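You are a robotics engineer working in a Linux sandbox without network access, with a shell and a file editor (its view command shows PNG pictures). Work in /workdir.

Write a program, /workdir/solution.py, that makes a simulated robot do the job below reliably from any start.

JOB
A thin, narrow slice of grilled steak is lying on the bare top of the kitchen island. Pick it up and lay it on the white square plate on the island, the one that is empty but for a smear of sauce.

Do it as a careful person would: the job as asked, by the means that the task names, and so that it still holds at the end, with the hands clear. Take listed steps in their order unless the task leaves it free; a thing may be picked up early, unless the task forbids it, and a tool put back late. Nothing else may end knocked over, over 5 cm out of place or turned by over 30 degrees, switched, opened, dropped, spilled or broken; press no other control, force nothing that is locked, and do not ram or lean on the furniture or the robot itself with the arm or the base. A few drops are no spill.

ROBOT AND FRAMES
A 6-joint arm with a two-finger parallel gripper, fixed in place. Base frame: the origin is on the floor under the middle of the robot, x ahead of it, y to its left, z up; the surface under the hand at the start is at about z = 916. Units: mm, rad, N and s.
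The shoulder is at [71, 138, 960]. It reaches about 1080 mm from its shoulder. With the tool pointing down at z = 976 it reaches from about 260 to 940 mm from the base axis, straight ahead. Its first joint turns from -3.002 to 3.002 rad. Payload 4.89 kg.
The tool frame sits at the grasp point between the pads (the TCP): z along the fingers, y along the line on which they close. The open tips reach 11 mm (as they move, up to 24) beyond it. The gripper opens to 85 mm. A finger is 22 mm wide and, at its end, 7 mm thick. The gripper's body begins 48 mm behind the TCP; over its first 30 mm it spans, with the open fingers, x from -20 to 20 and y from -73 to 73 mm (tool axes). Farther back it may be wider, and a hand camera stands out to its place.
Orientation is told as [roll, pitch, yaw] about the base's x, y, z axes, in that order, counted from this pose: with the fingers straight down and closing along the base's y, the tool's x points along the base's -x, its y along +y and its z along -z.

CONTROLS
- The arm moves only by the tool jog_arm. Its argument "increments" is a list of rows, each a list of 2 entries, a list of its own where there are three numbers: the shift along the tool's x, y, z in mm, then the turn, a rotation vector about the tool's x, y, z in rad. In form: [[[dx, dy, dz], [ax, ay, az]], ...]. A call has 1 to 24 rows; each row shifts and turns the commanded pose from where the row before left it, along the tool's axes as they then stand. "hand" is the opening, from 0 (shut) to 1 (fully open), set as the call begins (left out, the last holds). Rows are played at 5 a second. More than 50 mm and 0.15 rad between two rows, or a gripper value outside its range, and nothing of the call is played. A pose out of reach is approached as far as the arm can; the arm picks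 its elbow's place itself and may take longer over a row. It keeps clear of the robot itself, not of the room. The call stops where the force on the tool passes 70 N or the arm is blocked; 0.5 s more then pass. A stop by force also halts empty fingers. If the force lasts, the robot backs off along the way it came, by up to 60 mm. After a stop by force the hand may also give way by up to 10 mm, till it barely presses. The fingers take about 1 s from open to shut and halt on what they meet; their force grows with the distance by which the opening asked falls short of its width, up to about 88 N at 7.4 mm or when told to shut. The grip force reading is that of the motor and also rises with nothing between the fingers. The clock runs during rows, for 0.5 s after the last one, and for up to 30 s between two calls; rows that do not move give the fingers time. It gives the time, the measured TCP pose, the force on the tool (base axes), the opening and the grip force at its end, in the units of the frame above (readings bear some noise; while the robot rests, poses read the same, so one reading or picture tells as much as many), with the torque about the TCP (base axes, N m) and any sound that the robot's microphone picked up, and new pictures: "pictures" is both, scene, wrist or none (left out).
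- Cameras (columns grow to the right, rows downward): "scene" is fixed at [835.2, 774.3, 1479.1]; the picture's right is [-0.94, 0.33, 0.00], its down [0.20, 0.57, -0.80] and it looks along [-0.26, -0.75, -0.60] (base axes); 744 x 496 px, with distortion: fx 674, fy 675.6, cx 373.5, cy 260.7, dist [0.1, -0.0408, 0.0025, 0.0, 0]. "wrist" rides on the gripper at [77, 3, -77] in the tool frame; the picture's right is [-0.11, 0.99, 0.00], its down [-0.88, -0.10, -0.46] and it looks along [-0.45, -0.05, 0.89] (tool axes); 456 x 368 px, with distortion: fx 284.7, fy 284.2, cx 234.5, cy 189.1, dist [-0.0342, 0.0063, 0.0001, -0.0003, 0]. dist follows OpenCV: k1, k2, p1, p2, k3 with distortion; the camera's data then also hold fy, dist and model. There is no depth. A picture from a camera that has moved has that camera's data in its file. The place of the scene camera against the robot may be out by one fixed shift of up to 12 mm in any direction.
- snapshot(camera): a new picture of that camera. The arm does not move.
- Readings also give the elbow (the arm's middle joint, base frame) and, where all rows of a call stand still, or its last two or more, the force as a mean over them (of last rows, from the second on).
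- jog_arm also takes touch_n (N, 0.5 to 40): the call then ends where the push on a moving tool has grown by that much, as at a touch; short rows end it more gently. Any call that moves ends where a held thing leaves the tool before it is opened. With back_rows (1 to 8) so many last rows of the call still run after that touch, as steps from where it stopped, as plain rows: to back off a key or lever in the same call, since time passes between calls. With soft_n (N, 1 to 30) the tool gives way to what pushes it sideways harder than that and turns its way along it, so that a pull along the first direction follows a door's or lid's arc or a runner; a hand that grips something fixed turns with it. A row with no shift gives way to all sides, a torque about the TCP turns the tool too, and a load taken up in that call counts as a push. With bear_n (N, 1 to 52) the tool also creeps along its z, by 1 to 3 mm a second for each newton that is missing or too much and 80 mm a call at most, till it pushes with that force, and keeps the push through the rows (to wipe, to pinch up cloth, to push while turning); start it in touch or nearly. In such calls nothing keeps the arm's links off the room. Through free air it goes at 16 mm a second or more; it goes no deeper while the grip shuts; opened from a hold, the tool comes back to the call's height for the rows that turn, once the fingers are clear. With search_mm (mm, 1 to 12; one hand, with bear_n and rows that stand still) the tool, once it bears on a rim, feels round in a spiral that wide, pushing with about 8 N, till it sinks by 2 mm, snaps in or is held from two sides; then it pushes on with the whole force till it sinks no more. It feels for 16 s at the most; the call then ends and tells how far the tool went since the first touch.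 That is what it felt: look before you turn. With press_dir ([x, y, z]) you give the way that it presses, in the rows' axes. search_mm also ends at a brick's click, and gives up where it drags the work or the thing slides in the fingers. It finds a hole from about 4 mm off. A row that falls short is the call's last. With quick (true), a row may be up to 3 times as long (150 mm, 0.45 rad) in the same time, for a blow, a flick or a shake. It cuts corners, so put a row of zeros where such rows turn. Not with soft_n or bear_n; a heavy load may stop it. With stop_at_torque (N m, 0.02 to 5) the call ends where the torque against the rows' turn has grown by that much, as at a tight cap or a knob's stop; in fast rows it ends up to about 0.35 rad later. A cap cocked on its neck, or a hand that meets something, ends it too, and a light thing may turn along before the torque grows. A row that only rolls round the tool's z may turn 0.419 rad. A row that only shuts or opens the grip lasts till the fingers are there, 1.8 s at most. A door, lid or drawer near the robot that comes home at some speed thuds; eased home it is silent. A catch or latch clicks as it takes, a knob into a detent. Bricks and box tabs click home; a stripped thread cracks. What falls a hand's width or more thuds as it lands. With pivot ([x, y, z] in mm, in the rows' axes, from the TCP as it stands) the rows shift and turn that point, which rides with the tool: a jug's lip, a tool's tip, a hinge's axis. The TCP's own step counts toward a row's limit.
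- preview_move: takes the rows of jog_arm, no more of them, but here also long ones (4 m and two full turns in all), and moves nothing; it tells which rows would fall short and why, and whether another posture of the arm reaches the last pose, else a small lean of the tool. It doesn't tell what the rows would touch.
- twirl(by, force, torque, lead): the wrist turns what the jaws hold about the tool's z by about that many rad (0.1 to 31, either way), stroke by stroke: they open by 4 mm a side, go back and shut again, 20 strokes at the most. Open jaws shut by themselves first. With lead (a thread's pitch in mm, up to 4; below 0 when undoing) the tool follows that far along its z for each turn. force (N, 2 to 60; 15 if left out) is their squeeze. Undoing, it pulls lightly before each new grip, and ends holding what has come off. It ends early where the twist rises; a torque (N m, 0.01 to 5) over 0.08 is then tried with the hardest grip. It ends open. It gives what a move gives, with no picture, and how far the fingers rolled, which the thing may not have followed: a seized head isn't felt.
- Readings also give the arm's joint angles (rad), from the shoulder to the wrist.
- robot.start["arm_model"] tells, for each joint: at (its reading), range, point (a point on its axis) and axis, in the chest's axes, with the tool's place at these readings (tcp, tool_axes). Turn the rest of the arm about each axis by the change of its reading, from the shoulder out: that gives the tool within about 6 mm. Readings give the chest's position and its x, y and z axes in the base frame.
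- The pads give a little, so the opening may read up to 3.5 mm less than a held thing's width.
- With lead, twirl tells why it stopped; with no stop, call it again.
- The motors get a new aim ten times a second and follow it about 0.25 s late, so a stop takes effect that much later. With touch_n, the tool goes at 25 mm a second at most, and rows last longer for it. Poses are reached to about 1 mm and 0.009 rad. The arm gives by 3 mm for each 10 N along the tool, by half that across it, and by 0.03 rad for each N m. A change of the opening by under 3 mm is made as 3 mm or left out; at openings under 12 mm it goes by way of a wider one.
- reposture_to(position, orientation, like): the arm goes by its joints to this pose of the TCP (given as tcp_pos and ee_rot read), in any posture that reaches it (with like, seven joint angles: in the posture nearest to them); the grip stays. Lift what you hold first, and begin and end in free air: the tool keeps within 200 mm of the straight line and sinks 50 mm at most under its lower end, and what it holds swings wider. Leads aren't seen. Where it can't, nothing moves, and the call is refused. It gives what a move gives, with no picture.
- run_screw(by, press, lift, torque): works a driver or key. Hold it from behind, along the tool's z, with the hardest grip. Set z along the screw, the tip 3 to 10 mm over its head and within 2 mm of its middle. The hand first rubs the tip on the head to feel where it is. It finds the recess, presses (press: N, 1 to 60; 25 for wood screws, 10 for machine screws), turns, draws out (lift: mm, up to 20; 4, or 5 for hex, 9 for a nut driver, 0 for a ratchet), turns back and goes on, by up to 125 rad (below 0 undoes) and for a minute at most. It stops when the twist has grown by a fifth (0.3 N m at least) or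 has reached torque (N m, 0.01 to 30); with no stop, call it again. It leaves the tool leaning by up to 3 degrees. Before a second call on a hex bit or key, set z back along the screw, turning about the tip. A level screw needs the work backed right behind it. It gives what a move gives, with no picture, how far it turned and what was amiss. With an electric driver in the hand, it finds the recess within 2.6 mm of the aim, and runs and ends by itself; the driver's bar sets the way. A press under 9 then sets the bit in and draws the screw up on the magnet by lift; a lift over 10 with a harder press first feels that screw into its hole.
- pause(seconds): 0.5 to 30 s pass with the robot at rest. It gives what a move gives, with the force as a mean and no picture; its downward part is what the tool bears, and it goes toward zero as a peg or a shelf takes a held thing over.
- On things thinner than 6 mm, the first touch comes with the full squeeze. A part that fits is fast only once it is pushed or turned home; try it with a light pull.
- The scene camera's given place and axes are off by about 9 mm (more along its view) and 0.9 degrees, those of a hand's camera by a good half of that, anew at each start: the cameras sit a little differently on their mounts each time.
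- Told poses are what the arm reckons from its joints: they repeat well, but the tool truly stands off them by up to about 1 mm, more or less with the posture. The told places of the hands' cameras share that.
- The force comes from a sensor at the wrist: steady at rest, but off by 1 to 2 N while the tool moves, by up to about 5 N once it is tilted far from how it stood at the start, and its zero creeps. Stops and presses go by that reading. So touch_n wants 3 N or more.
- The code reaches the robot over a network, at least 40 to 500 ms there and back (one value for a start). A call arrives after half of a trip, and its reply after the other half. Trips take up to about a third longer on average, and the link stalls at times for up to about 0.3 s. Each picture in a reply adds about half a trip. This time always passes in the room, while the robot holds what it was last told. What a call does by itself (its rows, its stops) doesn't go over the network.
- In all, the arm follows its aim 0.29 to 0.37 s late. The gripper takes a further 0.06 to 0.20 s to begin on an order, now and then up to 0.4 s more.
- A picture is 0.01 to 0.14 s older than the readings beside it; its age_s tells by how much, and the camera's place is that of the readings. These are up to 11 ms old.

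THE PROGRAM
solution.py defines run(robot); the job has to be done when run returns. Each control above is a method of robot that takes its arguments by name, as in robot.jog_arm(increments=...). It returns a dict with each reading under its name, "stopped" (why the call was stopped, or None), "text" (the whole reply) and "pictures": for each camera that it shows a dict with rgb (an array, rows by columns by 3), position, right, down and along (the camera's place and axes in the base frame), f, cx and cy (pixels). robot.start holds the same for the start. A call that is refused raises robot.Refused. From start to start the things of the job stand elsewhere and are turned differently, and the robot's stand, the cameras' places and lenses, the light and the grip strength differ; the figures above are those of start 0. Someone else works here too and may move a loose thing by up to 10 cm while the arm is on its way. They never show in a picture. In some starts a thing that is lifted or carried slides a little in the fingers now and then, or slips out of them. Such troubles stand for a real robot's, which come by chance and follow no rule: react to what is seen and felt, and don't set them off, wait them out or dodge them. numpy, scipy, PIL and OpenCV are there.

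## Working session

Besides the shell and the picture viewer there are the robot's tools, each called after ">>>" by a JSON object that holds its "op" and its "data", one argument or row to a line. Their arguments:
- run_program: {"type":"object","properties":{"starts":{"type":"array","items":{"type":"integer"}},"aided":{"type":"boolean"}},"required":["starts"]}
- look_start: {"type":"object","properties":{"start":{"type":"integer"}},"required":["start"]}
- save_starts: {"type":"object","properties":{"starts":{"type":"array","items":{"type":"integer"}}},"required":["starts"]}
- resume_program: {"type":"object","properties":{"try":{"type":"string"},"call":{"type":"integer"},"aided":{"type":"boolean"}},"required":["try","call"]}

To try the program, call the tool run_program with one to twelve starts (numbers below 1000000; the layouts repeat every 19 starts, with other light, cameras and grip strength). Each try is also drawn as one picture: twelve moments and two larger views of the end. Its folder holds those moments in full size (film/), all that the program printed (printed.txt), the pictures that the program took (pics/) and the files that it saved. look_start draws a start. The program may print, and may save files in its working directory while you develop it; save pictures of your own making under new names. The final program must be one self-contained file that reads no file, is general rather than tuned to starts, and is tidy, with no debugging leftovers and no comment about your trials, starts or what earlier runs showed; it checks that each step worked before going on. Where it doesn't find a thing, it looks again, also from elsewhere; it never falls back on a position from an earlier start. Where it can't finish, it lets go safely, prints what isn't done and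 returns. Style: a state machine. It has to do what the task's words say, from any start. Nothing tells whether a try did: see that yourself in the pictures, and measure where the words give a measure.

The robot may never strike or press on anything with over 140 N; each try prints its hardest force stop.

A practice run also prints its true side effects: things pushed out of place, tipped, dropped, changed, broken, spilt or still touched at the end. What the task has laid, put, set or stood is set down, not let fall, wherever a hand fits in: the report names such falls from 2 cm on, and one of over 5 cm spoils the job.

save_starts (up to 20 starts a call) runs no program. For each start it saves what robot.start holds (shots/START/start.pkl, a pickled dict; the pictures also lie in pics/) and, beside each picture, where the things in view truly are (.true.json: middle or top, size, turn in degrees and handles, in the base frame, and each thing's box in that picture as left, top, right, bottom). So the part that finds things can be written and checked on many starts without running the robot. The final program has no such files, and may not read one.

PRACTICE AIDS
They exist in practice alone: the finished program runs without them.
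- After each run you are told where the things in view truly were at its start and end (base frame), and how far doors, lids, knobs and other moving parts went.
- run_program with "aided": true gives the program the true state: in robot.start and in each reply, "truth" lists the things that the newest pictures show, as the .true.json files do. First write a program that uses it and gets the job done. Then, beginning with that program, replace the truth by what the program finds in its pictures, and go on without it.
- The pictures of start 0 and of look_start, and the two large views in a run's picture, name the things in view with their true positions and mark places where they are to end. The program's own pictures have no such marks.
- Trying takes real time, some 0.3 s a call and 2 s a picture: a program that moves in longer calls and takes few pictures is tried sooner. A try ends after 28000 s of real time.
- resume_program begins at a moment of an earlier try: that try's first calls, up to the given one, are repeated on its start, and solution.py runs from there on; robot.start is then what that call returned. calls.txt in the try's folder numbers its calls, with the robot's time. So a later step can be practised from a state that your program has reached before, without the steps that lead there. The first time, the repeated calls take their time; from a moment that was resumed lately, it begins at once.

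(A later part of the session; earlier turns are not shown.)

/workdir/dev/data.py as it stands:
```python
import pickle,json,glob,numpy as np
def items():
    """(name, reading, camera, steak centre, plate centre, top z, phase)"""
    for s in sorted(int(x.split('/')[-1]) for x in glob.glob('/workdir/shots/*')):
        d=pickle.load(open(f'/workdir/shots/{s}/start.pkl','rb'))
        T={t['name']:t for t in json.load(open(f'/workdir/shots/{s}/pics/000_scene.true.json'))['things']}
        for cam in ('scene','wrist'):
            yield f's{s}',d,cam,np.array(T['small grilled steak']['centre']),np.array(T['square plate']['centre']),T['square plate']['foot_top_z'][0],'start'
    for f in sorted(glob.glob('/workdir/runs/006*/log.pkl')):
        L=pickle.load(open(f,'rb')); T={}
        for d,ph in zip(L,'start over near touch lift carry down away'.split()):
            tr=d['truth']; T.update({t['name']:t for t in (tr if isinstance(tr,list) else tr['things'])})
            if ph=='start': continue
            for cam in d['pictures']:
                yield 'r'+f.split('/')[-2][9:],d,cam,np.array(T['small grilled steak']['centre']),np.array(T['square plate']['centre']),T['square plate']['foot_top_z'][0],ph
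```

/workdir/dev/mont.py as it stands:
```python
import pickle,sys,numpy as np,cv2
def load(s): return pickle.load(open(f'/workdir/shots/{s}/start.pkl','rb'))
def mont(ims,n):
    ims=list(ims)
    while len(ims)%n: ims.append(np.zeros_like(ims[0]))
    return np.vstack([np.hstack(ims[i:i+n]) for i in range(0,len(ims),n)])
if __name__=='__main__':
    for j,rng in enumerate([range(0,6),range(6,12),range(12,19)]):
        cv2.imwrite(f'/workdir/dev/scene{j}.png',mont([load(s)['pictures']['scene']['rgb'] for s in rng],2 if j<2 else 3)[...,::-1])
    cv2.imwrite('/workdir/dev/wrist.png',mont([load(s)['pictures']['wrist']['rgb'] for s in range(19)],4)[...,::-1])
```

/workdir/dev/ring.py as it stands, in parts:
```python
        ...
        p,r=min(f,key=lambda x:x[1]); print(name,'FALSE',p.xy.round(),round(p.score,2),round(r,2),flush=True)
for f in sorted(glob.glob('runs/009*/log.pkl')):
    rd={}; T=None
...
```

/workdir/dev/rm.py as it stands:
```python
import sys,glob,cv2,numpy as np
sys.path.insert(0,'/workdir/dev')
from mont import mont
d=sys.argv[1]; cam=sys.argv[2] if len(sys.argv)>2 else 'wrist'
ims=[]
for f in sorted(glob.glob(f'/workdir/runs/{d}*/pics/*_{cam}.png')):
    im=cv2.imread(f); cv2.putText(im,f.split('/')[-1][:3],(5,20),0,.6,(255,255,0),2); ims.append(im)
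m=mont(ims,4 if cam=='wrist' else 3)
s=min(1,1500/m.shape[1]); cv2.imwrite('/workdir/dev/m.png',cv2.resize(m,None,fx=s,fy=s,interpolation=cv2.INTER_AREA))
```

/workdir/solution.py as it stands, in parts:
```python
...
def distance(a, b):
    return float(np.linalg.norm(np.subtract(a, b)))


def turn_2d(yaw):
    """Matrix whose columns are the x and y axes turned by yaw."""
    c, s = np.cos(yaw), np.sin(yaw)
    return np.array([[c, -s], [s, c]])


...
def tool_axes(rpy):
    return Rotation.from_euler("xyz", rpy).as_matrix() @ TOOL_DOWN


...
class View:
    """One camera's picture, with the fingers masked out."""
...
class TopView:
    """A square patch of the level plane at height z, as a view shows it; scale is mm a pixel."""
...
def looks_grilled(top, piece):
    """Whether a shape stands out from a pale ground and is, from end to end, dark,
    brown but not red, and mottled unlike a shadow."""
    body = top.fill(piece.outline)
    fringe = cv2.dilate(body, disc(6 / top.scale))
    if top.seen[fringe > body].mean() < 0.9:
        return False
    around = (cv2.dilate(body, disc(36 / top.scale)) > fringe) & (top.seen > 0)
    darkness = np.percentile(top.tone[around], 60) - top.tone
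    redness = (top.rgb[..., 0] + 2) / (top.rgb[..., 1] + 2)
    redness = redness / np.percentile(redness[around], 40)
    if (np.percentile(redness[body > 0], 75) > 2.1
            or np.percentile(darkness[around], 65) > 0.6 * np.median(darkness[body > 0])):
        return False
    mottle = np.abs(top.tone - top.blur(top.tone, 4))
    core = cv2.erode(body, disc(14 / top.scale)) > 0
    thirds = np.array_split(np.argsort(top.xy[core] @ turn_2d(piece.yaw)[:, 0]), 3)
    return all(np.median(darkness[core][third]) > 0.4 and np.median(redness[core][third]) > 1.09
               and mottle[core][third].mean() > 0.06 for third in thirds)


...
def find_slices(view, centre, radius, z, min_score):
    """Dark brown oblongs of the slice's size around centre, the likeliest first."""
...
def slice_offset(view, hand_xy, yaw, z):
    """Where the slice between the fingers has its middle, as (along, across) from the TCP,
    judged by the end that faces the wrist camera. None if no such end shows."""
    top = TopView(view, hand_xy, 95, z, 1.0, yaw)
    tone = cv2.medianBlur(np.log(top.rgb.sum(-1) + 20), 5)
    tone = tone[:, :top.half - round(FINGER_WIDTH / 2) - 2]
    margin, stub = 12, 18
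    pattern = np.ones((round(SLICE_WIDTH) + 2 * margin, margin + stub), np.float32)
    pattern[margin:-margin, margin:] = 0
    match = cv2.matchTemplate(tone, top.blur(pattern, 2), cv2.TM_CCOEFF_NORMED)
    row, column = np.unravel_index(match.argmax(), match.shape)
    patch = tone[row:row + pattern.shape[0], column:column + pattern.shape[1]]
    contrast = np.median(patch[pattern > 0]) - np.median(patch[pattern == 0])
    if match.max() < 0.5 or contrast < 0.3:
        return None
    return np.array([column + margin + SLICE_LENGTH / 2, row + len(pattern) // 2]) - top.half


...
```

```bash
cd /workdir && cp dev/main.py solution.py; sed -n 28,125p runs/010_start3/calls_log.txt | cut -c1-150; python - <<'E'
import pickle
for i,(w,d) in enumerate(pickle.load(open('/workdir/runs/010_start3/log.pkl','rb'))):
    tr=d.get('truth') or []; tr=tr if isinstance(tr,list) else tr['things']
    if d.get('pictures'): print(i,w,d.get('t'),[(t['centre'],t['yaw']) for t in tr if 'square' in t['name']])
E
python dev/rm.py 010_start3
```

```text
27 scene None 0 None None None  [[603.0, 448.0, 916.0]]
28 jog [450.4, 99.9, 1186.3] -0.002 [-0.2, -0.3, -0.9] 85.3 0.1  
29 jog [643.7, 386.8, 1185.5] 0.005 [-0.4, 0.2, -0.4] 85.3 0.0  
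30 wrist None 0 None None None  [[603.0, 448.0, 916.0]]
31 scene None 0 None None None  [[603.0, 448.0, 916.0]]
32 scene None 0 None None None  [[603.0, 448.0, 916.0]]
33 jog [510.6, 447.7, 1185.3] -0.003 [0.3, -0.1, -0.2] 85.3 0.1  
34 wrist None 0 None None None  [[603.0, 448.0, 916.0]]
35 jog [597.0, 441.8, 1012.0] 0.946 [-0.4, 0.5, 0.1] 85.3 0.1  
36 scene None 0 None None None  [[603.0, 448.0, 916.0]]
37 wrist None 0 None None None  [[603.0, 448.0, 916.0]]
38 jog [597.0, 442.1, 1012.0] 0.944 [-0.6, 0.0, 0.2] 14.0 0.1  
39 jog [599.0, 437.0, 979.6] 1.14 [0.6, -0.3, -0.5] 14.0 0.1  
40 jog [599.7, 437.5, 951.5] 1.14 [-0.2, -0.5, 1.1] 14.4 0.2 stopped in row 11: the force on the tool changed by as much as was ask 
41 jog [576.8, 447.1, 950.2] 1.14 [1.5, -0.2, 3.3] 14.4 0.4  
42 jog [575.9, 447.3, 1010.2] 1.14 [0.2, 0.2, -0.5] 14.0 0.0  
43 jog [576.0, 447.4, 1010.2] 1.14 [0.1, -0.1, -0.9] 69.2 0.0  
44 jog [576.0, 447.4, 1010.2] 1.14 [0.0, 0.0, -0.9] 85.3 0.2  
45 jog [575.8, 447.3, 1185.8] 1.14 [-0.2, 0.3, -0.4] 85.3 0.1  
46 jog [643.1, 385.7, 1186.0] -0.004 [-0.3, -0.3, -1.0] 85.3 0.1  
47 wrist None 0 None None None  [[585.0, 455.0, 916.0]]
48 scene None 0 None None None  [[585.0, 455.0, 916.0]]
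49 jog [495.5, 447.2, 1184.9] -0.002 [0.4, 0.5, -0.6] 85.3 0.1  
50 wrist None 0 None None None  [[585.0, 455.0, 916.0]]
51 jog [572.7, 448.9, 1011.3] 1.021 [0.2, 0.0, -0.7] 85.3 0.0  
52 scene None 0 None None None  [[585.0, 455.0, 916.0]]
53 wrist None 0 None None None  [[585.0, 455.0, 916.0]]
54 jog [572.0, 449.1, 1010.6] 1.021 [-0.9, 0.4, -0.4] 74.1 0.0  
55 jog [564.7, 428.0, 971.5] 1.049 [-0.2, 0.5, -0.1] 74.1 0.1  
56 jog [565.3, 428.3, 922.0] 1.049 [0.8, -0.3, 0.0] 74.1 0.1 stopped in row 17: the force on the tool changed by as much as was ask 
57 wrist None 0 None None None  [[585.0, 455.0, 916.0]]
58 jog [564.8, 428.2, 930.0] 1.049 [-0.2, -0.3, -1.2] 74.1 0.1  
59 jog [564.8, 428.1, 930.5] 1.049 [0.6, -0.5, -0.8] 50.4 0.5  
60 jog [564.5, 428.0, 930.6] 1.049 [0.5, -0.7, -0.9] 46.3 0.5  
61 jog [564.7, 427.8, 931.0] 1.049 [0.6, -0.4, 0.5] 41.6 1.6  
62 jog [564.7, 427.6, 930.7] 1.049 [0.7, -0.5, 1.9] 37.2 3.0  
63 jog [564.7, 427.6, 931.1] 1.049 [0.4, -1.0, 0.7] 33.6 3.7  
64 jog [564.6, 427.6, 976.7] 1.049 [-0.1, -0.1, -1.5] 33.2 3.3  
65 scene None 0 None None None  [[581.0, 455.0, 939.0]]
66 wrist None 0 None None None  [[581.0, 455.0, 939.0]]
67 jog [708.5, 391.3, 977.3] 1.049 [-0.7, -0.2, 0.5] 32.3 0.1 stopped in row 10: the held thing left the tool; the commanded pose is 
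68 jog [708.6, 391.3, 977.4] 1.049 [-0.6, 0.2, -0.4] 69.2 0.1  
69 jog [708.2, 391.3, 1002.1] 1.049 [-0.1, -0.3, -1.2] 69.2 0.0  
70 jog [708.2, 391.4, 1002.0] 1.049 [0.0, -0.1, -1.2] 85.3 0.1  
71 jog [707.6, 391.5, 1177.8] 1.049 [-0.6, -0.5, -0.6] 85.3 0.1  
72 jog [646.9, 386.8, 1176.5] 0.001 [-0.1, -0.2, -0.7] 85.3 0.0  
73 wrist None 0 None None None  [[666.0, 445.0, 930.0]]
74 scene None 0 None None None  [[666.0, 445.0, 930.0]]
75 wrist None 0 None None None  [[666.0, 445.0, 930.0]]
76 jog [583.3, 437.9, 1178.1] -0.003 [-0.1, 0.4, -0.9] 85.3 0.1  
77 wrist None 0 None None None  [[666.0, 445.0, 930.0]]
78 jog [663.4, 437.8, 1008.9] -0.913 [-0.5, -0.1, -0.5] 85.3 0.0  
79 scene None 0 None None None  [[666.0, 445.0, 930.0]]
80 wrist None 0 None None None  [[666.0, 445.0, 930.0]]
81 jog [663.4, 437.9, 1008.8] -0.911 [-0.2, -0.3, -0.8] 13.6 0.1  
82 jog [666.8, 441.9, 978.2] -0.993 [0.2, 0.3, -0.7] 13.6 0.1  
83 jog [666.3, 441.8, 968.4] -0.993 [-0.3, 0.0, 0.8] 13.6 0.1 stopped in row 6: the force on the tool changed by as much as was aske 
84 jog [647.3, 456.2, 956.5] -0.991 [0.3, -0.5, -0.7] 13.6 0.0  
85 jog [646.8, 456.2, 1001.5] -0.991 [0.2, 0.0, -0.4] 13.6 0.0  
86 jog [646.8, 456.3, 1001.4] -0.991 [0.1, 0.1, -0.2] 69.6 0.0  
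87 jog [646.9, 456.3, 1001.4] -0.991 [0.1, -0.2, -0.5] 85.3 0.1  
88 jog [646.9, 455.3, 1177.6] -0.991 [0.3, -0.3, -0.8] 85.3 0.1  
89 jog [679.8, 371.3, 1177.2] -0.004 [0.1, -0.6, -0.2] 85.3 0.1  
90 wrist None 0 None None None  [[648.0, 458.0, 918.0]]
91 scene None 0 None None None  [[648.0, 458.0, 918.0]]
92 jog [565.7, 456.2, 1176.5] 0.002 [0.2, -0.4, 0.0] 85.3 0.1  
93 wrist None 0 None None None  [[648.0, 458.0, 918.0]]
94 jog [645.6, 449.7, 1005.1] -1.154 [-0.3, 0.3, -0.2] 85.3 0.1  
95 scene None 0 None None None  [[648.0, 458.0, 918.0]]
96 wrist None 0 None None None  [[648.0, 458.0, 918.0]]
97 jog [645.5, 449.8, 1005.5] -1.152 [0.0, 0.4, 0.1] 74.3 0.2  
98 jog [638.8, 466.4, 964.7] -1.18 [0.3, 0.5, 0.1] 74.3 0.0  
99 jog [639.3, 466.6, 921.9] -1.18 [-0.8, -0.1, 0.5] 74.3 0.2 stopped in row 15: the force on the tool changed by as much as was ask 
100 wrist None 0 None None None  [[648.0, 458.0, 918.0]]
101 jog [639.3, 466.6, 930.2] -1.18 [-0.1, 0.2, -0.5] 74.3 0.0  
102 jog [639.5, 466.7, 930.7] -1.18 [0.3, 0.4, 1.8] 48.4 2.1  
103 jog [639.6, 466.3, 931.0] -1.181 [0.6, 0.1, 2.2] 44.8 4.0  
104 jog [639.3, 466.3, 976.4] -1.18 [0.1, -0.4, -1.7] 44.4 3.0  
105 scene None 0 None None None  [[642.0, 456.0, 955.0]]
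106 wrist None 0 None None None  [[642.0, 456.0, 955.0]]
107 jog [759.4, 383.6, 977.6] -1.182 [-0.4, -0.1, -1.6] 44.4 2.4  
108 scene None 0 None None None  [[762.0, 374.0, 956.0]]
109 wrist None 0 None None None  [[762.0, 374.0, 955.0]]
110 jog [763.7, 369.5, 976.3] -1.18 [0.6, 0.0, -0.7] 44.4 2.7  
111 scene None 0 None None None  [[767.0, 359.0, 954.0]]
112 wrist None 0 None None None  [[767.0, 359.0, 954.0]]
113 jog [764.4, 369.7, 938.7] -1.182 [1.0, 0.4, 1.1] 44.4 2.9 stopped in row 14: the force on the tool changed by as much as was ask 
114 jog [764.5, 369.8, 938.6] -1.182 [0.6, -0.2, 0.4] 69.6 0.1  
115 jog [764.1, 369.8, 1002.3] -1.182 [0.5, 0.3, 0.0] 69.6 0.0  
116 jog [764.1, 369.8, 1002.4] -1.182 [0.6, 0.2, -0.2] 85.3 0.0  
117 jog [762.5, 370.0, 1167.5] -1.181 [-0.2, -0.8, 0.0] 85.3 0.2  
118 jog [684.9, 367.5, 1177.3] 0.005 [0.4, -0.3, 0.0] 85.3 0.0  
119 wrist None 0 None None None  [[768.0, 359.0, 922.0]]
120 scene None 0 None None None  [[768.0, 359.0, 922.0]]
121 wrist None 0 None None None  [[768.0, 359.0, 922.0]]
0 start 0.0 [([736.0, 391.0, 919.0], -115.0)]
1 scene None [([736.0, 391.0, 919.0], -115.0)]
3 wrist None [([736.0, 391.0, 919.0], -115.0)]
4 scene None [([736.0, 391.0, 919.0], -115.0)]
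5 scene None [([736.0, 391.0, 919.0], -115.0)]
7 wrist None [([736.0, 391.0, 919.0], -115.0)]
9 scene None [([736.0, 391.0, 919.0], -115.0)]
10 wrist None [([736.0, 391.0, 919.0], -115.0)]
14 wrist None [([736.0, 391.0, 919.0], -115.0)]
26 scene None [([739.0, 389.0, 919.0], -114.0)]
27 scene None [([739.0, 389.0, 919.0], -114.0)]
30 wrist None [([739.0, 389.0, 919.0], -114.0)]
31 scene None [([739.0, 389.0, 919.0], -114.0)]
32 scene None [([739.0, 389.0, 919.0], -114.0)]
34 wrist None [([739.0, 389.0, 919.0], -114.0)]
36 scene None [([739.0, 389.0, 919.0], -114.0)]
37 wrist None [([739.0, 389.0, 919.0], -114.0)]
47 wrist None [([739.0, 389.0, 919.0], -114.0)]
48 scene None [([739.0, 389.0, 919.0], -114.0)]
50 wrist None [([739.0, 389.0, 919.0], -114.0)]
52 scene None [([739.0, 389.0, 919.0], -114.0)]
53 wrist None [([739.0, 389.0, 919.0], -114.0)]
57 wrist None [([739.0, 389.0, 919.0], -114.0)]
65 scene None [([739.0, 389.0, 919.0], -114.0)]
66 wrist None [([739.0, 389.0, 919.0], -114.0)]
73 wrist None [([772.0, 376.0, 919.0], -124.0)]
74 scene None [([772.0, 376.0, 919.0], -124.0)]
75 wrist None [([772.0, 376.0, 919.0], -124.0)]
77 wrist None [([772.0, 376.0, 919.0], -124.0)]
79 scene None [([772.0, 376.0, 919.0], -124.0)]
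80 wrist None [([772.0, 376.0, 919.0], -124.0)]
90 wrist None [([776.0, 374.0, 919.0], -123.0)]
91 scene None [([776.0, 374.0, 919.0], -123.0)]
93 wrist None [([776.0, 374.0, 919.0], -123.0)]
95 scene None [([776.0, 374.0, 919.0], -123.0)]
96 wrist None [([776.0, 374.0, 919.0], -123.0)]
100 wrist None [([776.0, 374.0, 919.0], -123.0)]
105 scene None [([776.0, 374.0, 919.0], -123.0)]
106 wrist None [([776.0, 374.0, 919.0], -123.0)]
108 scene None [([776.0, 374.0, 919.0], -123.0)]
109 wrist None [([776.0, 374.0, 919.0], -123.0)]
111 scene None [([776.0, 374.0, 919.0], -123.0)]
112 wrist None [([776.0, 374.0, 919.0], -123.0)]
119 wrist None [([776.0, 374.0, 919.0], -123.0)]
120 scene None [([776.0, 374.0, 919.0], -123.0)]
121 wrist None [([776.0, 374.0, 919.0], -123.0)]
```

View /workdir/dev/m.png

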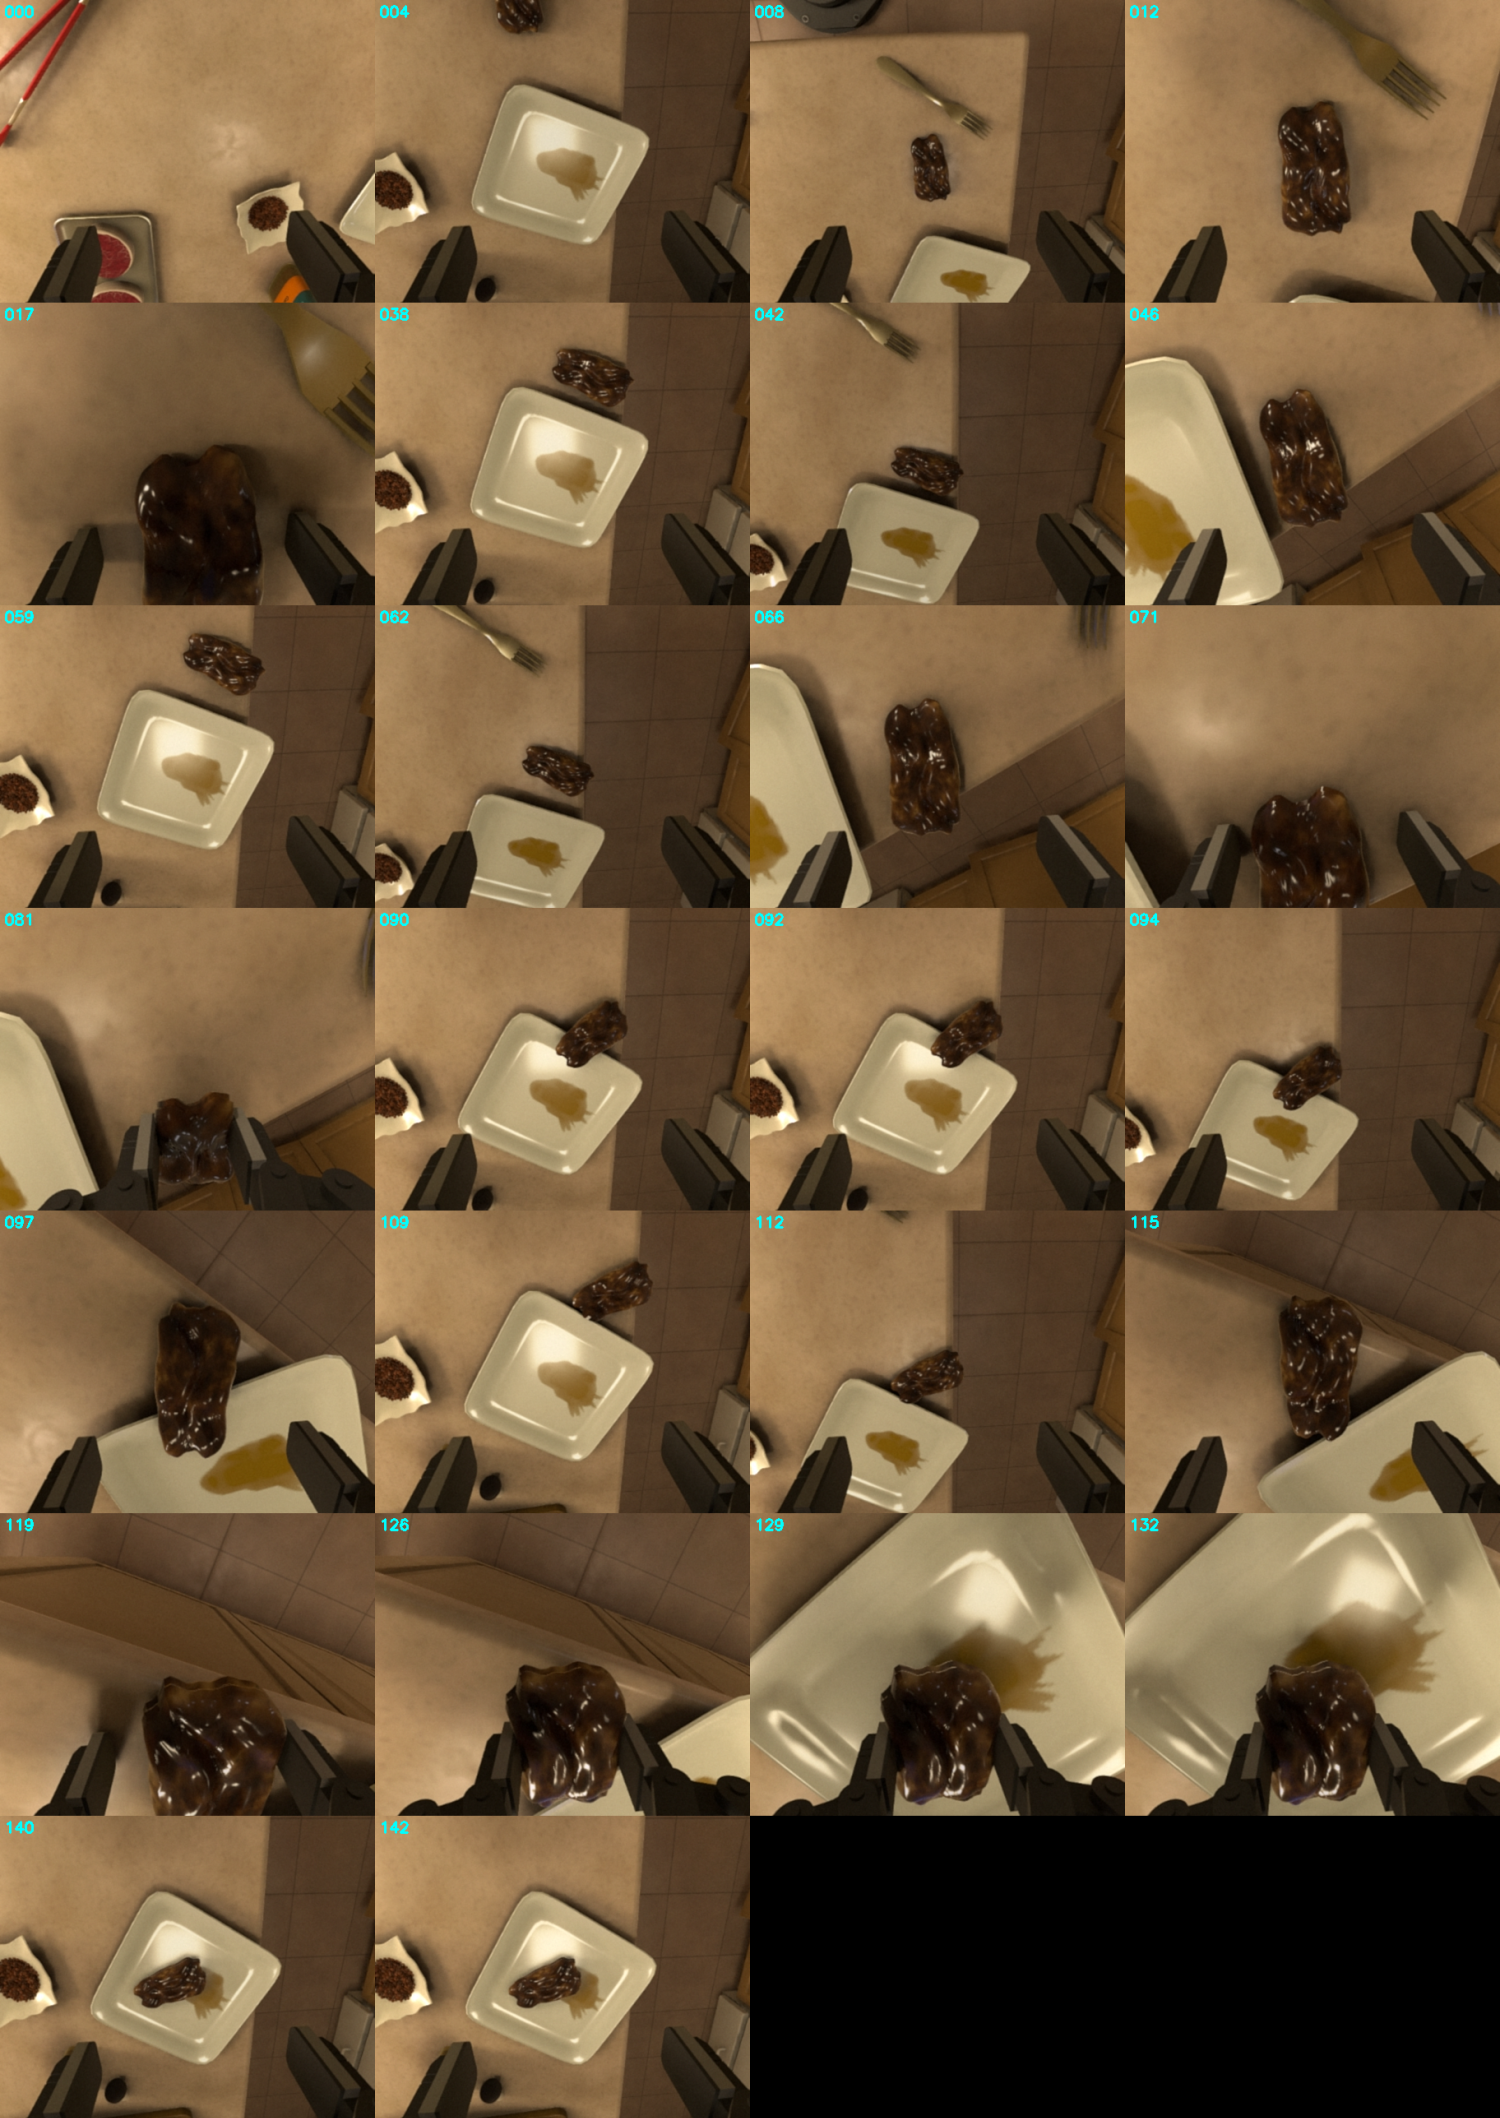

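```bash
cd /workdir && cat > dev/off.py <<'E'
import sys,pickle,glob,numpy as np,cv2
sys.path.insert(0,'/workdir')
import solution as S
np.set_printoptions(precision=0,suppress=True)
def steak(d):
    tr=d.get('truth') or []; tr=tr if isinstance(tr,list) else tr['things']
    for t in tr:
        if t['name']=='small grilled steak': return t
for f in sorted(sum((glob.glob(f'runs/{p}*/log.pkl') for p in sys.argv[1:]),[])):
    rd={}; L=pickle.load(open(f,'rb')); W=[]
    tr=L[0][1]['truth']; tr=tr if isinstance(tr,list) else tr['things']
    top=[t for t in tr if t['name']=='square plate'][0]['foot_top_z'][0]
    for i,(w,d) in enumerate(L[:135]):
        rd.update(d)
        if w=='wrist': W.append((i,dict(rd),steak(d)))
    for k in range(1,len(W)-1):
        i,r,t=W[k]; i2,r2,t2=W[k+1]; i0,r0,t0=W[k-1]
        if r['tcp_pos'][2]<top+50 and r['opening']>60 and r2['opening']<55 and t and t2:
            yaw=r['ee_rot'][2]; R=S.turn_2d(yaw); xy=np.array(r['tcp_pos'][:2])
            true=(t['centre'][:2]-xy)@R
            h=S.find_slices(S.View(r0,'wrist'),np.array(r0['tcp_pos'][:2]),190,927,.3)
            h2=S.find_slices(S.View(r0,'wrist'),np.array(r0['tcp_pos'][:2]),190,t['centre'][2]+1,.3)
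            m=S.slice_offset(S.View(r,'wrist'),xy,yaw,t['centre'][2]+1)
            xy2=np.array(r2['tcp_pos'][:2]); true2=(t2['centre'][:2]-xy2)@R
            m2=S.slice_offset(S.View(r2,'wrist'),xy2,yaw,r2['tcp_pos'][2]-24.5+11)
            cz=[c[2]-top for c in t2.get('corners',[])]
            print(f[5:-8].ljust(12),str(i).rjust(3),'bed',t['centre'][2]-top-10,'true',true,'hover',(h[0].xy-xy)@R if h else None,'hoverZ',(h2[0].xy-xy)@R if h2 else None,'hand',m,'| lifted true',true2,'hand',m2,'z',t2['centre'][2]-top,cz,'open',r2['opening'],r2['finger_force'],'tq',np.round(np.array(r2['torque'][:2])@R*1000))
E
python dev/off.py 009 010
```

```text
009_start0    38 bed 20.0 true [1. 3.] hover [-2. -0.] hoverZ [-12.   0.] hand [-2. -1.] | lifted true [ 1. -0.] hand [-0. -7.] z 71.0 [53.0, 88.0, 88.0, 58.0] open 40.3 3.5 tq [80. 11.]
009_start1    44 bed 14.0 true [15. -4.] hover [22. -2.] hoverZ [19. -5.] hand [6. 7.] | lifted true [17. -1.] hand [10.  7.] z 59.0 [63.0, 41.0, 46.0, 59.0] open 38.5 3.8 tq [  36. -120.]
009_start10   36 bed 0.0 true [ 8. -4.] hover [-0.  1.] hoverZ [1. 0.] hand [0. 6.] | lifted true [ 7. -0.] hand [2. 4.] z 51.0 [46.0, 47.0, 48.0, 47.0] open 42.0 2.9 tq [-59. -23.]
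009_start12   38 bed 12.0 true [-2.  4.] hover [ 0. -0.] hoverZ [-1.  0.] hand [2. 2.] | lifted true [-2. -1.] hand [ 8. -6.] z 58.0 [47.0, 59.0, 60.0, 46.0] open 40.4 2.2 tq [110. -31.]
009_start14   32 bed -1.0 true [ 5. -1.] hover [ 0. -0.] hoverZ [-1. -0.] hand [-0.  4.] | lifted true [ 4. -1.] hand [-0.  3.] z 51.0 [48.0, 44.0, 46.0, 50.0] open 43.2 2.7 tq [ 4. 90.]
009_start2    39 bed 14.0 true [-14.   1.] hover [-19.   0.] hoverZ [-23.  -0.] hand [-8.  3.] | lifted true [-15.   1.] hand [-14.   5.] z 59.0 [60.0, 45.0, 46.0, 61.0] open 44.0 3.8 tq [ -72. -103.]
009_start4    55 bed 0.0 true [5. 4.] hover [-0.  5.] hoverZ [2. 5.] hand [2. 5.] | lifted true [ 5. -1.] hand [ 2. -4.] z 51.0 [47.0, 45.0, 47.0, 52.0] open 39.2 4.1 tq [-35. -85.]
009_start5    41 bed 0.0 true [ 9. -3.] hover [ 5. -0.] hoverZ [ 5. -0.] hand [ 6. -3.] | lifted true [ 9. -0.] hand [ 8. -2.] z 51.0 [46.0, 48.0, 48.0, 46.0] open 40.9 3.3 tq [109. -59.]
009_start7    15 bed 0.0 true [12.  3.] hover [-0. -0.] hoverZ [ 3. -0.] hand [4. 4.] | lifted true [12. -1.] hand [ 4. -5.] z 49.0 [45.0, 50.0, 50.0, 44.0] open 40.3 3.0 tq [-73. -57.]
009_start8    29 bed 0.0 true [-1. -6.] hover [ 1. -1.] hoverZ [-1. -1.] hand [-2.  4.] | lifted true [-3. -1.] hand [-4.  6.] z 52.0 [53.0, 39.0, 42.0, 55.0] open 44.4 2.5 tq [-24.  44.]
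009_start9    23 bed 0.0 true [-2. -0.] hover [-0. -0.] hoverZ [-1. -1.] hand [-2.  5.] | lifted true [-2. -0.] hand [-2.  3.] z 52.0 [53.0, 40.0, 43.0, 53.0] open 41.6 3.5 tq [-111.   36.]
010_start0    56 bed -1.0 true [8. 2.] hover [ 5. -3.] hoverZ [ 5. -3.] hand [ 0. -1.] | lifted true [ 8. -1.] hand [-0. -2.] z 50.0 [48.0, 42.0, 47.0, 49.0] open 38.4 4.4 tq [0. 0.]
010_start10   70 bed 0.0 true [-1. -4.] hover [-6. -0.] hoverZ [-6. -0.] hand [-6.  1.] | lifted true [-1. -0.] hand [-6.  5.] z 51.0 [53.0, 52.0, 40.0, 42.0] open 40.5 3.8 tq [-18. 119.]
010_start16   78 bed 0.0 true [10.  7.] hover [2. 4.] hoverZ [6. 5.] hand [10.  8.] | lifted true [11.  0.] hand [14. -5.] z 48.0 [55.0, 48.0, 32.0, 32.0] open 43.6 3.2 tq [75. 54.]
010_start18   54 bed -1.0 true [15. -3.] hover [20. -4.] hoverZ [17. -5.] hand [14.  1.] | lifted true [15. -1.] hand [16.  3.] z 48.0 [40.0, 51.0, 52.0, 39.0] open 40.6 3.1 tq [-9. -3.]
010_start3    57 bed 0.0 true [33. -4.] hover [19. -4.] hoverZ [24. -5.] hand [ 22. -11.] | lifted true [32. -1.] hand None z 33.0 [11.0, 56.0, 54.0, 19.0] open 33.2 3.3 tq [ 15. -26.]
010_start3   100 bed 2.0 true [11.  5.] hover [9. 6.] hoverZ [10.  5.] hand [10. -5.] | lifted true [11. -1.] hand [16. -2.] z 49.0 [53.0, 48.0, 33.0, 35.0] open 44.4 3.0 tq [25. 87.]
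010_start9    55 bed 0.0 true [-3.  4.] hover [-0.  4.] hoverZ [-2.  5.] hand [ 4. -2.] | lifted true [-2.  0.] hand [ 8. -4.] z 51.0 [50.0, 49.0, 43.0, 45.0] open 42.4 3.1 tq [  61. -131.]
```

```bash
cd /workdir && python dev/rm.py 008_start707 && cat runs/008_start707/calls.txt | cut -c1-160 | tail -22
```

```text
16 20.2 s jog_arm
17 22.0 s jog_arm
18 23.4 s jog_arm
19 25.1 s jog_arm
20 27.1 s jog_arm
21 27.2 s snapshot
22 27.3 s snapshot
23 30.7 s jog_arm
24 30.8 s snapshot
25 30.9 s snapshot
26 31.9 s jog_arm
27 32.0 s snapshot
28 32.2 s snapshot
29 35.6 s jog_arm
30 37.4 s jog_arm
31 39.2 s jog_arm
32 40.7 s jog_arm
33 42.5 s jog_arm
34 43.8 s jog_arm
35 43.9 s snapshot
36 44.6 s snapshot
37 45.1 s snapshot
```

View /workdir/dev/m.png

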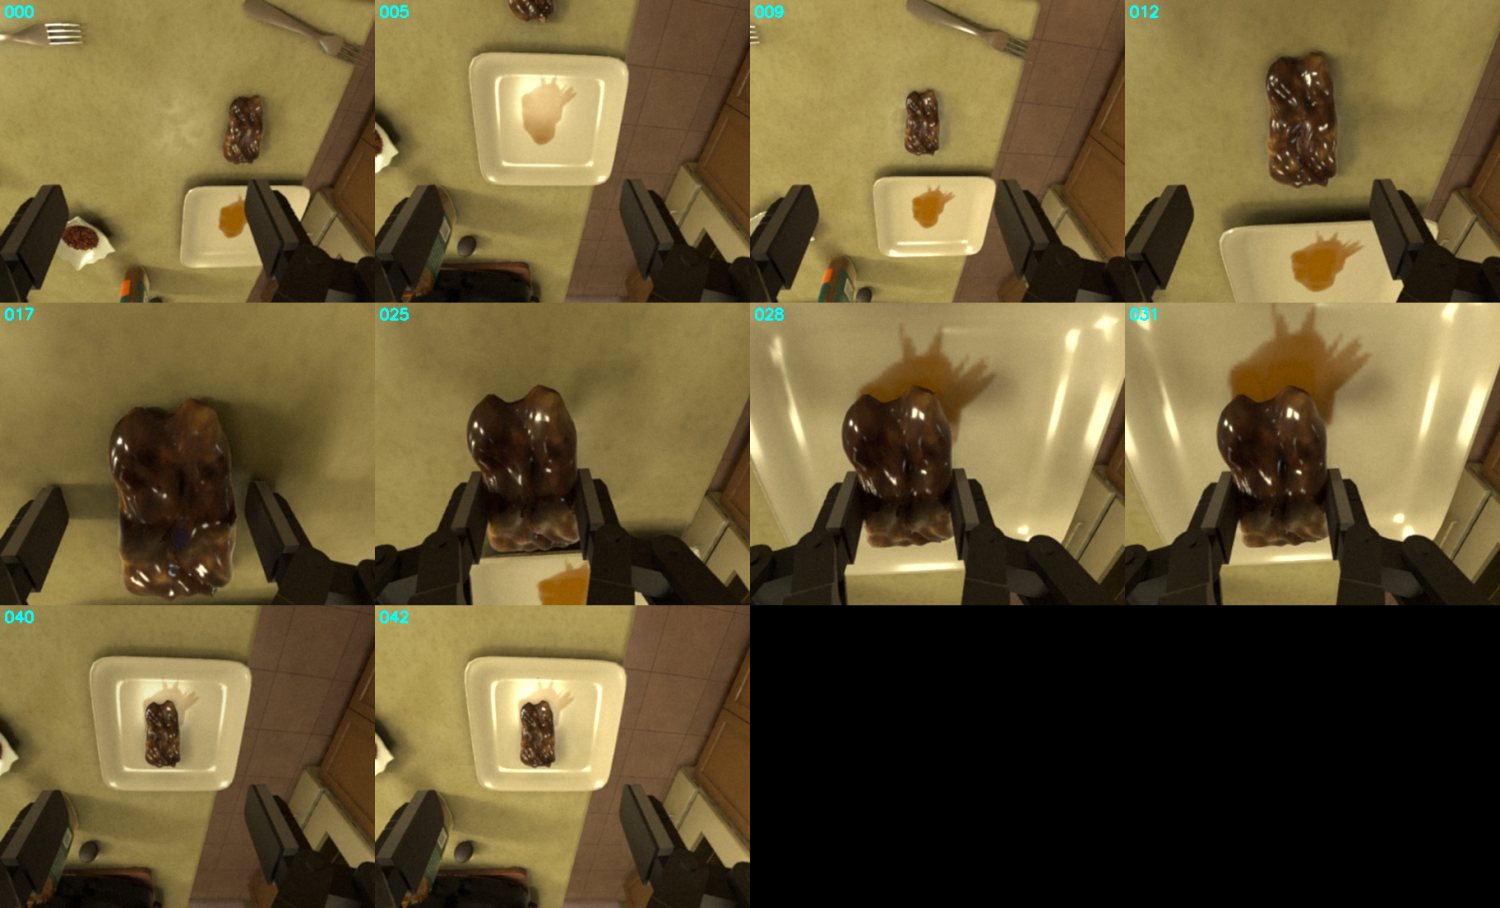

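```bash
cd /workdir && cat runs/008_start707/pics/028_wrist.json | head -c 900; echo; cat > dev/off2.py <<'E'
import sys,pickle,glob,numpy as np,cv2,inspect
sys.path.insert(0,'/workdir');sys.path.insert(0,'/workdir/dev')
import solution as S
from data import items
np.set_printoptions(precision=1,suppress=True)
src=inspect.getsource(S.slice_offset)
import re
F={}
for n,t in dict(sum='np.log(top.rgb.sum(-1) + 20)',rg='top.tone',r='np.log(top.rgb[...,0]+6)').items():
    g=dict(vars(S)); exec(re.sub(r'cv2.medianBlur\(.*, 5\)',f'cv2.medianBlur({t}, 5)',src),g); F[n]=g['slice_offset']
def steak(d,name='small grilled steak'):
    tr=d.get('truth') or []; tr=tr if isinstance(tr,list) else tr['things']
    for t in tr:
        if t['name']==name: return t
from collections import defaultdict
R=defaultdict(list)
def add(name,r,c,p,top):
    xy=np.array(r['tcp_pos'][:2]); yaw=r['ee_rot'][2]
    true=(c[:2]-xy)@S.turn_2d(yaw)
    if abs(true[0])>28 or abs(true[1])>15: return
    held=r['opening']<55
    if held and r['tcp_pos'][2]-c[2]>35: return
    ph='straddle' if not held else 'overplate' if S.distance(xy,p[:2])<40 else 'lifted'
    z=r['tcp_pos'][2]-13.5 if held else c[2]+1
    for n,f in F.items():
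        m=f(S.View(r,'wrist'),xy,yaw,z); R[ph,n].append([np.nan]*2 if m is None else m-true)
for f in sorted(glob.glob('runs/009*/log.pkl')+glob.glob('runs/01*/log.pkl')):
    rd={}; L=pickle.load(open(f,'rb')); P=steak(L[0][1],'square plate'); top=P['foot_top_z'][0]
    for i,(w,d) in enumerate(L[:135]):
        rd.update(d); t=steak(d)
        if w=='wrist' and t and (rd['opening']<55 or rd['tcp_pos'][2]<top+45): add(f,dict(rd),np.array(t['centre']),P['centre'],top)
for n,d,cam,c,p,zt,ph in items():
    if cam=='wrist' and ph in('touch','lift','carry'): add(n,d,c,p,zt)
for k,v in sorted(R.items()):
    v=np.array(v); print(k,len(v),'none',np.isnan(v[:,0]).sum(),'along',np.nanpercentile(v[:,0],[0,10,50,90,100]),'across',np.nanpercentile(v[:,1],[0,10,50,90,100]))
E
python dev/off2.py
```

```text
{"position": [650.7, 352.7, 1060.6], "right": [0.0583, 0.9974, 0.0434], "down": [0.8607, -0.0722, 0.5041], "along": [0.5059, 0.0079, -0.8626], "f": 309.2, "cx": 221.4, "cy": 173.0, "fy": 310.0, "dist": [-0.0855, 0.0221, -0.0005, 0.0003, 0], "model": "radial", "age_s": 0.087}
('lifted', 'r') 25 none 0 along [-8.8 -7.1 -2.1  8.4 18.4] across [-8.2 -5.9  2.1  5.3  7.5]
('lifted', 'rg') 25 none 0 along [-11.6  -7.8  -3.2   5.2  11.7] across [-7.8 -4.9  2.1  5.3  6.6]
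('lifted', 'sum') 25 none 0 along [-10.6  -8.3  -3.2   4.6  10.7] across [-6.8 -4.9  2.1  5.3  6.6]
('overplate', 'r') 27 none 0 along [-12.5  -8.8  -4.2   1.   10.6] across [-9.9 -3.7  1.7  6.1  7.9]
('overplate', 'rg') 27 none 0 along [-12.5  -8.8  -3.6   1.   10.6] across [-11.9  -4.2   0.5   6.1   8.9]
('overplate', 'sum') 27 none 0 along [-12.5  -9.2  -3.4   1.    9.6] across [-12.9  -4.5   0.1   6.6   8.9]
('straddle', 'r') 41 none 0 along [-11.4  -9.7  -4.6   0.2   6.4] across [-16.4  -1.7   4.2   9.2  11.3]
('straddle', 'rg') 41 none 0 along [-11.4  -9.7  -4.5   0.2   6.2] across [-9.8 -1.5  4.2  9.2 11.3]
('straddle', 'sum') 41 none 0 along [-11.4  -9.7  -4.5   0.2   7.2] across [-9.8 -1.5  4.2  9.3 11.3]
```

```bash
cd /workdir && cat > dev/off3.py <<'E'
exec(open('dev/off2.py').read().split('def steak')[0])
import json
def load(f):
    p=json.load(open(f[:-3]+'json')); p['rgb']=cv2.imread(f)[...,::-1]; return p
for d in sorted(glob.glob('runs/008*')):
    fs=sorted(glob.glob(d+'/pics/*_wrist.png')); out=[]
    p0=load(fs[1]); A0=np.array([p0[k] for k in('right','down','along')])
    for f in fs[5:-2]:
        p=load(f); A=np.array([p[k] for k in('right','down','along')]); M=A.T@A0; yaw=np.arctan2(M[1,0],M[0,0])
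        xy=p['position'][:2]+S.turn_2d(yaw)@[77,0]; z=p['position'][2]-77
        r=dict(pictures=dict(wrist=p),tcp_pos=[*xy,z],ee_rot=[0,0,yaw],opening=42)
        out.append({n:(lambda m:None if m is None else float(m[0]))(g(S.View(r,'wrist'),xy,yaw,z-13.5)) for n,g in F.items()})
    print(d,{n:[o[n] for o in out] for n in F})
E
python dev/off3.py
```

```text
runs/008_start101 {'sum': [-9.5, -1.5, -1.5], 'rg': [-9.5, -1.5, -1.5], 'r': [-9.5, -1.5, -1.5]}
runs/008_start1010 {'sum': [7.5, 8.5], 'rg': [7.5, 8.5], 'r': [7.5, 8.5]}
runs/008_start1111 {'sum': [-1.5, -0.5], 'rg': [-1.5, -0.5], 'r': [-1.5, -1.5]}
runs/008_start1212 {'sum': [-1.5, -0.5], 'rg': [-1.5, -0.5], 'r': [-1.5, -0.5]}
runs/008_start202 {'sum': [10.5, 9.5], 'rg': [None, 9.5], 'r': [None, 8.5]}
runs/008_start303 {'sum': [2.5, 1.5], 'rg': [2.5, 1.5], 'r': [2.5, 1.5]}
runs/008_start404 {'sum': [1.5, 2.5], 'rg': [1.5, 2.5], 'r': [1.5, 2.5]}
runs/008_start505 {'sum': [-4.5, -6.5], 'rg': [-3.5, -4.5], 'r': [-3.5, -4.5]}
runs/008_start606 {'sum': [-2.5, -1.5], 'rg': [-2.5, -1.5], 'r': [-3.5, -1.5]}
runs/008_start707 {'sum': [None, -3.5, -9.5], 'rg': [None, -3.5, -9.5], 'r': [None, 3.5, -9.5]}
runs/008_start808 {'sum': [6.5, 7.5], 'rg': [6.5, 7.5], 'r': [6.5, 7.5]}
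runs/008_start909 {'sum': [5.5, 5.5], 'rg': [5.5, 5.5], 'r': [5.5, 5.5]}
```

```bash
cd /workdir && cat > dev/off4.py <<'E'
import sys,pickle,glob,numpy as np,cv2,json
sys.path.insert(0,'/workdir');sys.path.insert(0,'/workdir/dev')
import solution as S
from mont import mont
def load(f):
    p=json.load(open(f[:-3]+'json')); p['rgb']=cv2.imread(f)[...,::-1]; return p
def readings(d):
    st=pickle.load(open(f'/workdir/shots/{int(d.split("start")[1])%19}/start.pkl','rb'))
    fs=sorted(glob.glob(d+'/pics/*_wrist.png'))
    p0=load(fs[0]); A0=np.array([p0[k] for k in('right','down','along')]); T0=S.tool_axes(st['ee_rot'])
    off=T0.T@(np.array(p0['position'])-st['tcp_pos'])
    for f in fs:
        p=load(f); A=np.array([p[k] for k in('right','down','along')]); T=A.T@A0@T0; M=T@S.TOOL_DOWN; yaw=np.arctan2(M[1,0],M[0,0])
        yield dict(pictures=dict(wrist=p),tcp_pos=p['position']-T@off,ee_rot=[0,0,yaw],opening=42,off=off)
if __name__=='__main__':
  ims=[]
  for d in sorted(glob.glob('runs/008*')):
    out=[]
    for r in list(readings(d))[5:-2]:
        v=S.View(r,'wrist'); a=(r['tcp_pos'][:2],r['ee_rot'][2],r['tcp_pos'][2]-13.5)
        m=S.slice_offset(v,*a); out.append(m)
        t=S.TopView(v,a[0],95,a[2],1.,a[1]); im=np.ascontiguousarray(np.clip(t.rgb[...,::-1]*1.4,0,255).astype(np.uint8))
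        if m is not None: cv2.rectangle(im,(int(95+m[0]-53),int(95+m[1]-26)),(int(95+m[0]+53),int(95+m[1]+26)),(0,255,0))
        cv2.putText(im,d[14:],(3,12),0,.4,(255,255,0)); ims.append(im)
    print(d,r['off'].round(),out)
  cv2.imwrite('dev/m.png',mont(ims,7))
E
python dev/off4.py
```

```text
runs/008_start101 [ -1. 198.   2.] [None, None, None]
runs/008_start1010 [460. 490. -46.] [None, None]
runs/008_start1111 [ -54. -393.  -82.] [None, None]
runs/008_start1212 [152. 345. -60.] [None, None]
runs/008_start202 [-155. -305.  -28.] [None, None]
runs/008_start303 [304. 171. -97.] [None, None]
runs/008_start404 [-137. -405.  -44.] [None, None]
runs/008_start505 [ 337.  636. -123.] [None, None]
runs/008_start606 [ 94. 264. -22.] [None, None]
runs/008_start707 [ 170.  366. -114.] [None, None, None]
runs/008_start808 [  14. -270. -105.] [None, None]
runs/008_start909 [ 130.  314. -119.] [None, None]
```

View /workdir/dev/m.png

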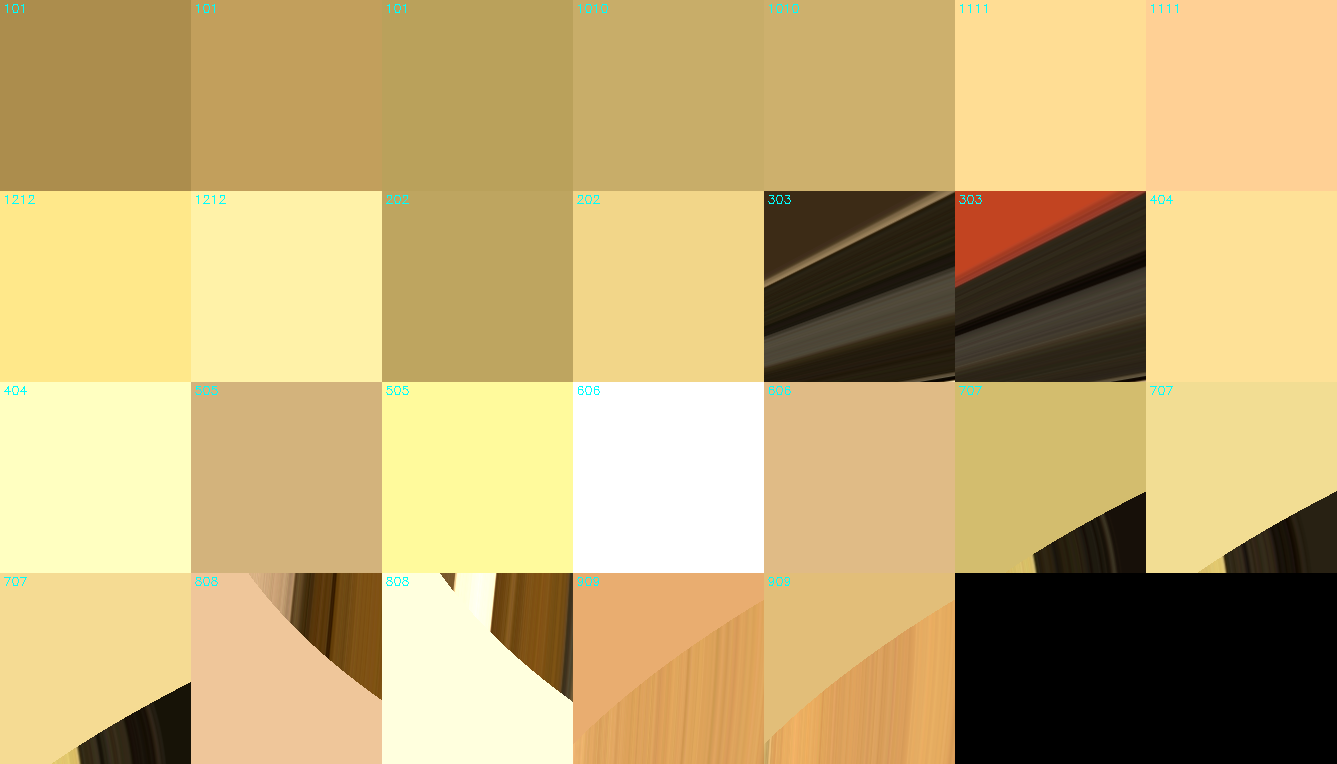

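>>> {"op": "save_starts", "data": {
  "starts": [101,202,303,404,505,606,707,808,909,1010,1111,1212]
}}

```text
shots/101: start.pkl, pics/000_scene.true.json, pics/000_wrist.true.json
shots/202: start.pkl, pics/000_scene.true.json, pics/000_wrist.true.json
shots/303: start.pkl, pics/000_scene.true.json, pics/000_wrist.true.json
shots/404: start.pkl, pics/000_scene.true.json, pics/000_wrist.true.json
shots/505: start.pkl, pics/000_scene.true.json, pics/000_wrist.true.json
shots/606: start.pkl, pics/000_scene.true.json, pics/000_wrist.true.json
shots/707: start.pkl, pics/000_scene.true.json, pics/000_wrist.true.json
shots/808: start.pkl, pics/000_scene.true.json, pics/000_wrist.true.json
shots/909: start.pkl, pics/000_scene.true.json, pics/000_wrist.true.json
shots/1010: start.pkl, pics/000_scene.true.json, pics/000_wrist.true.json
shots/1111: start.pkl, pics/000_scene.true.json, pics/000_wrist.true.json
shots/1212: start.pkl, pics/000_scene.true.json, pics/000_wrist.true.json
```

```bash
cd /workdir && sed -i 's/\[1\])%19}/[1])}/' dev/off4.py && python dev/off4.py
```

```text
runs/008_start101 [ 74.   3. -75.] [array([-7.5,  3. ]), array([ 0.5, -9. ]), array([ 1.5, -7. ])]
runs/008_start1010 [ 78.   5. -77.] [array([6.5, 3. ]), array([7.5, 6. ])]
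runs/008_start1111 [ 80.   6. -76.] [array([-4.5,  6. ]), array([-4.5,  8. ])]
runs/008_start1212 [ 75.  -3. -76.] [array([ 0.5, -1. ]), array([0.5, 2. ])]
runs/008_start202 [ 83.   1. -76.] [array([3.5, 4. ]), array([ 3.5, -3. ])]
runs/008_start303 [ 85.  -3. -81.] [array([-4.5, -2. ]), array([-5.5,  0. ])]
runs/008_start404 [ 85.  -4. -81.] [array([-4.5, -1. ]), array([-3.5, -8. ])]
runs/008_start505 [ 79.  -3. -78.] [array([-4.5,  5. ]), array([-8.5, -2. ])]
runs/008_start606 [ 76.  -4. -78.] [array([-1.5,  1. ]), array([-0.5,  4. ])]
runs/008_start707 [ 85.  -0. -81.] [None, array([-10.5,   0. ]), array([-15.5,   1. ])]
runs/008_start808 [ 80.   5. -75.] [array([3.5, 3. ]), array([ 3.5, -4. ])]
runs/008_start909 [ 83.  -3. -78.] [array([0.5, 0. ]), array([0.5, 1. ])]
```

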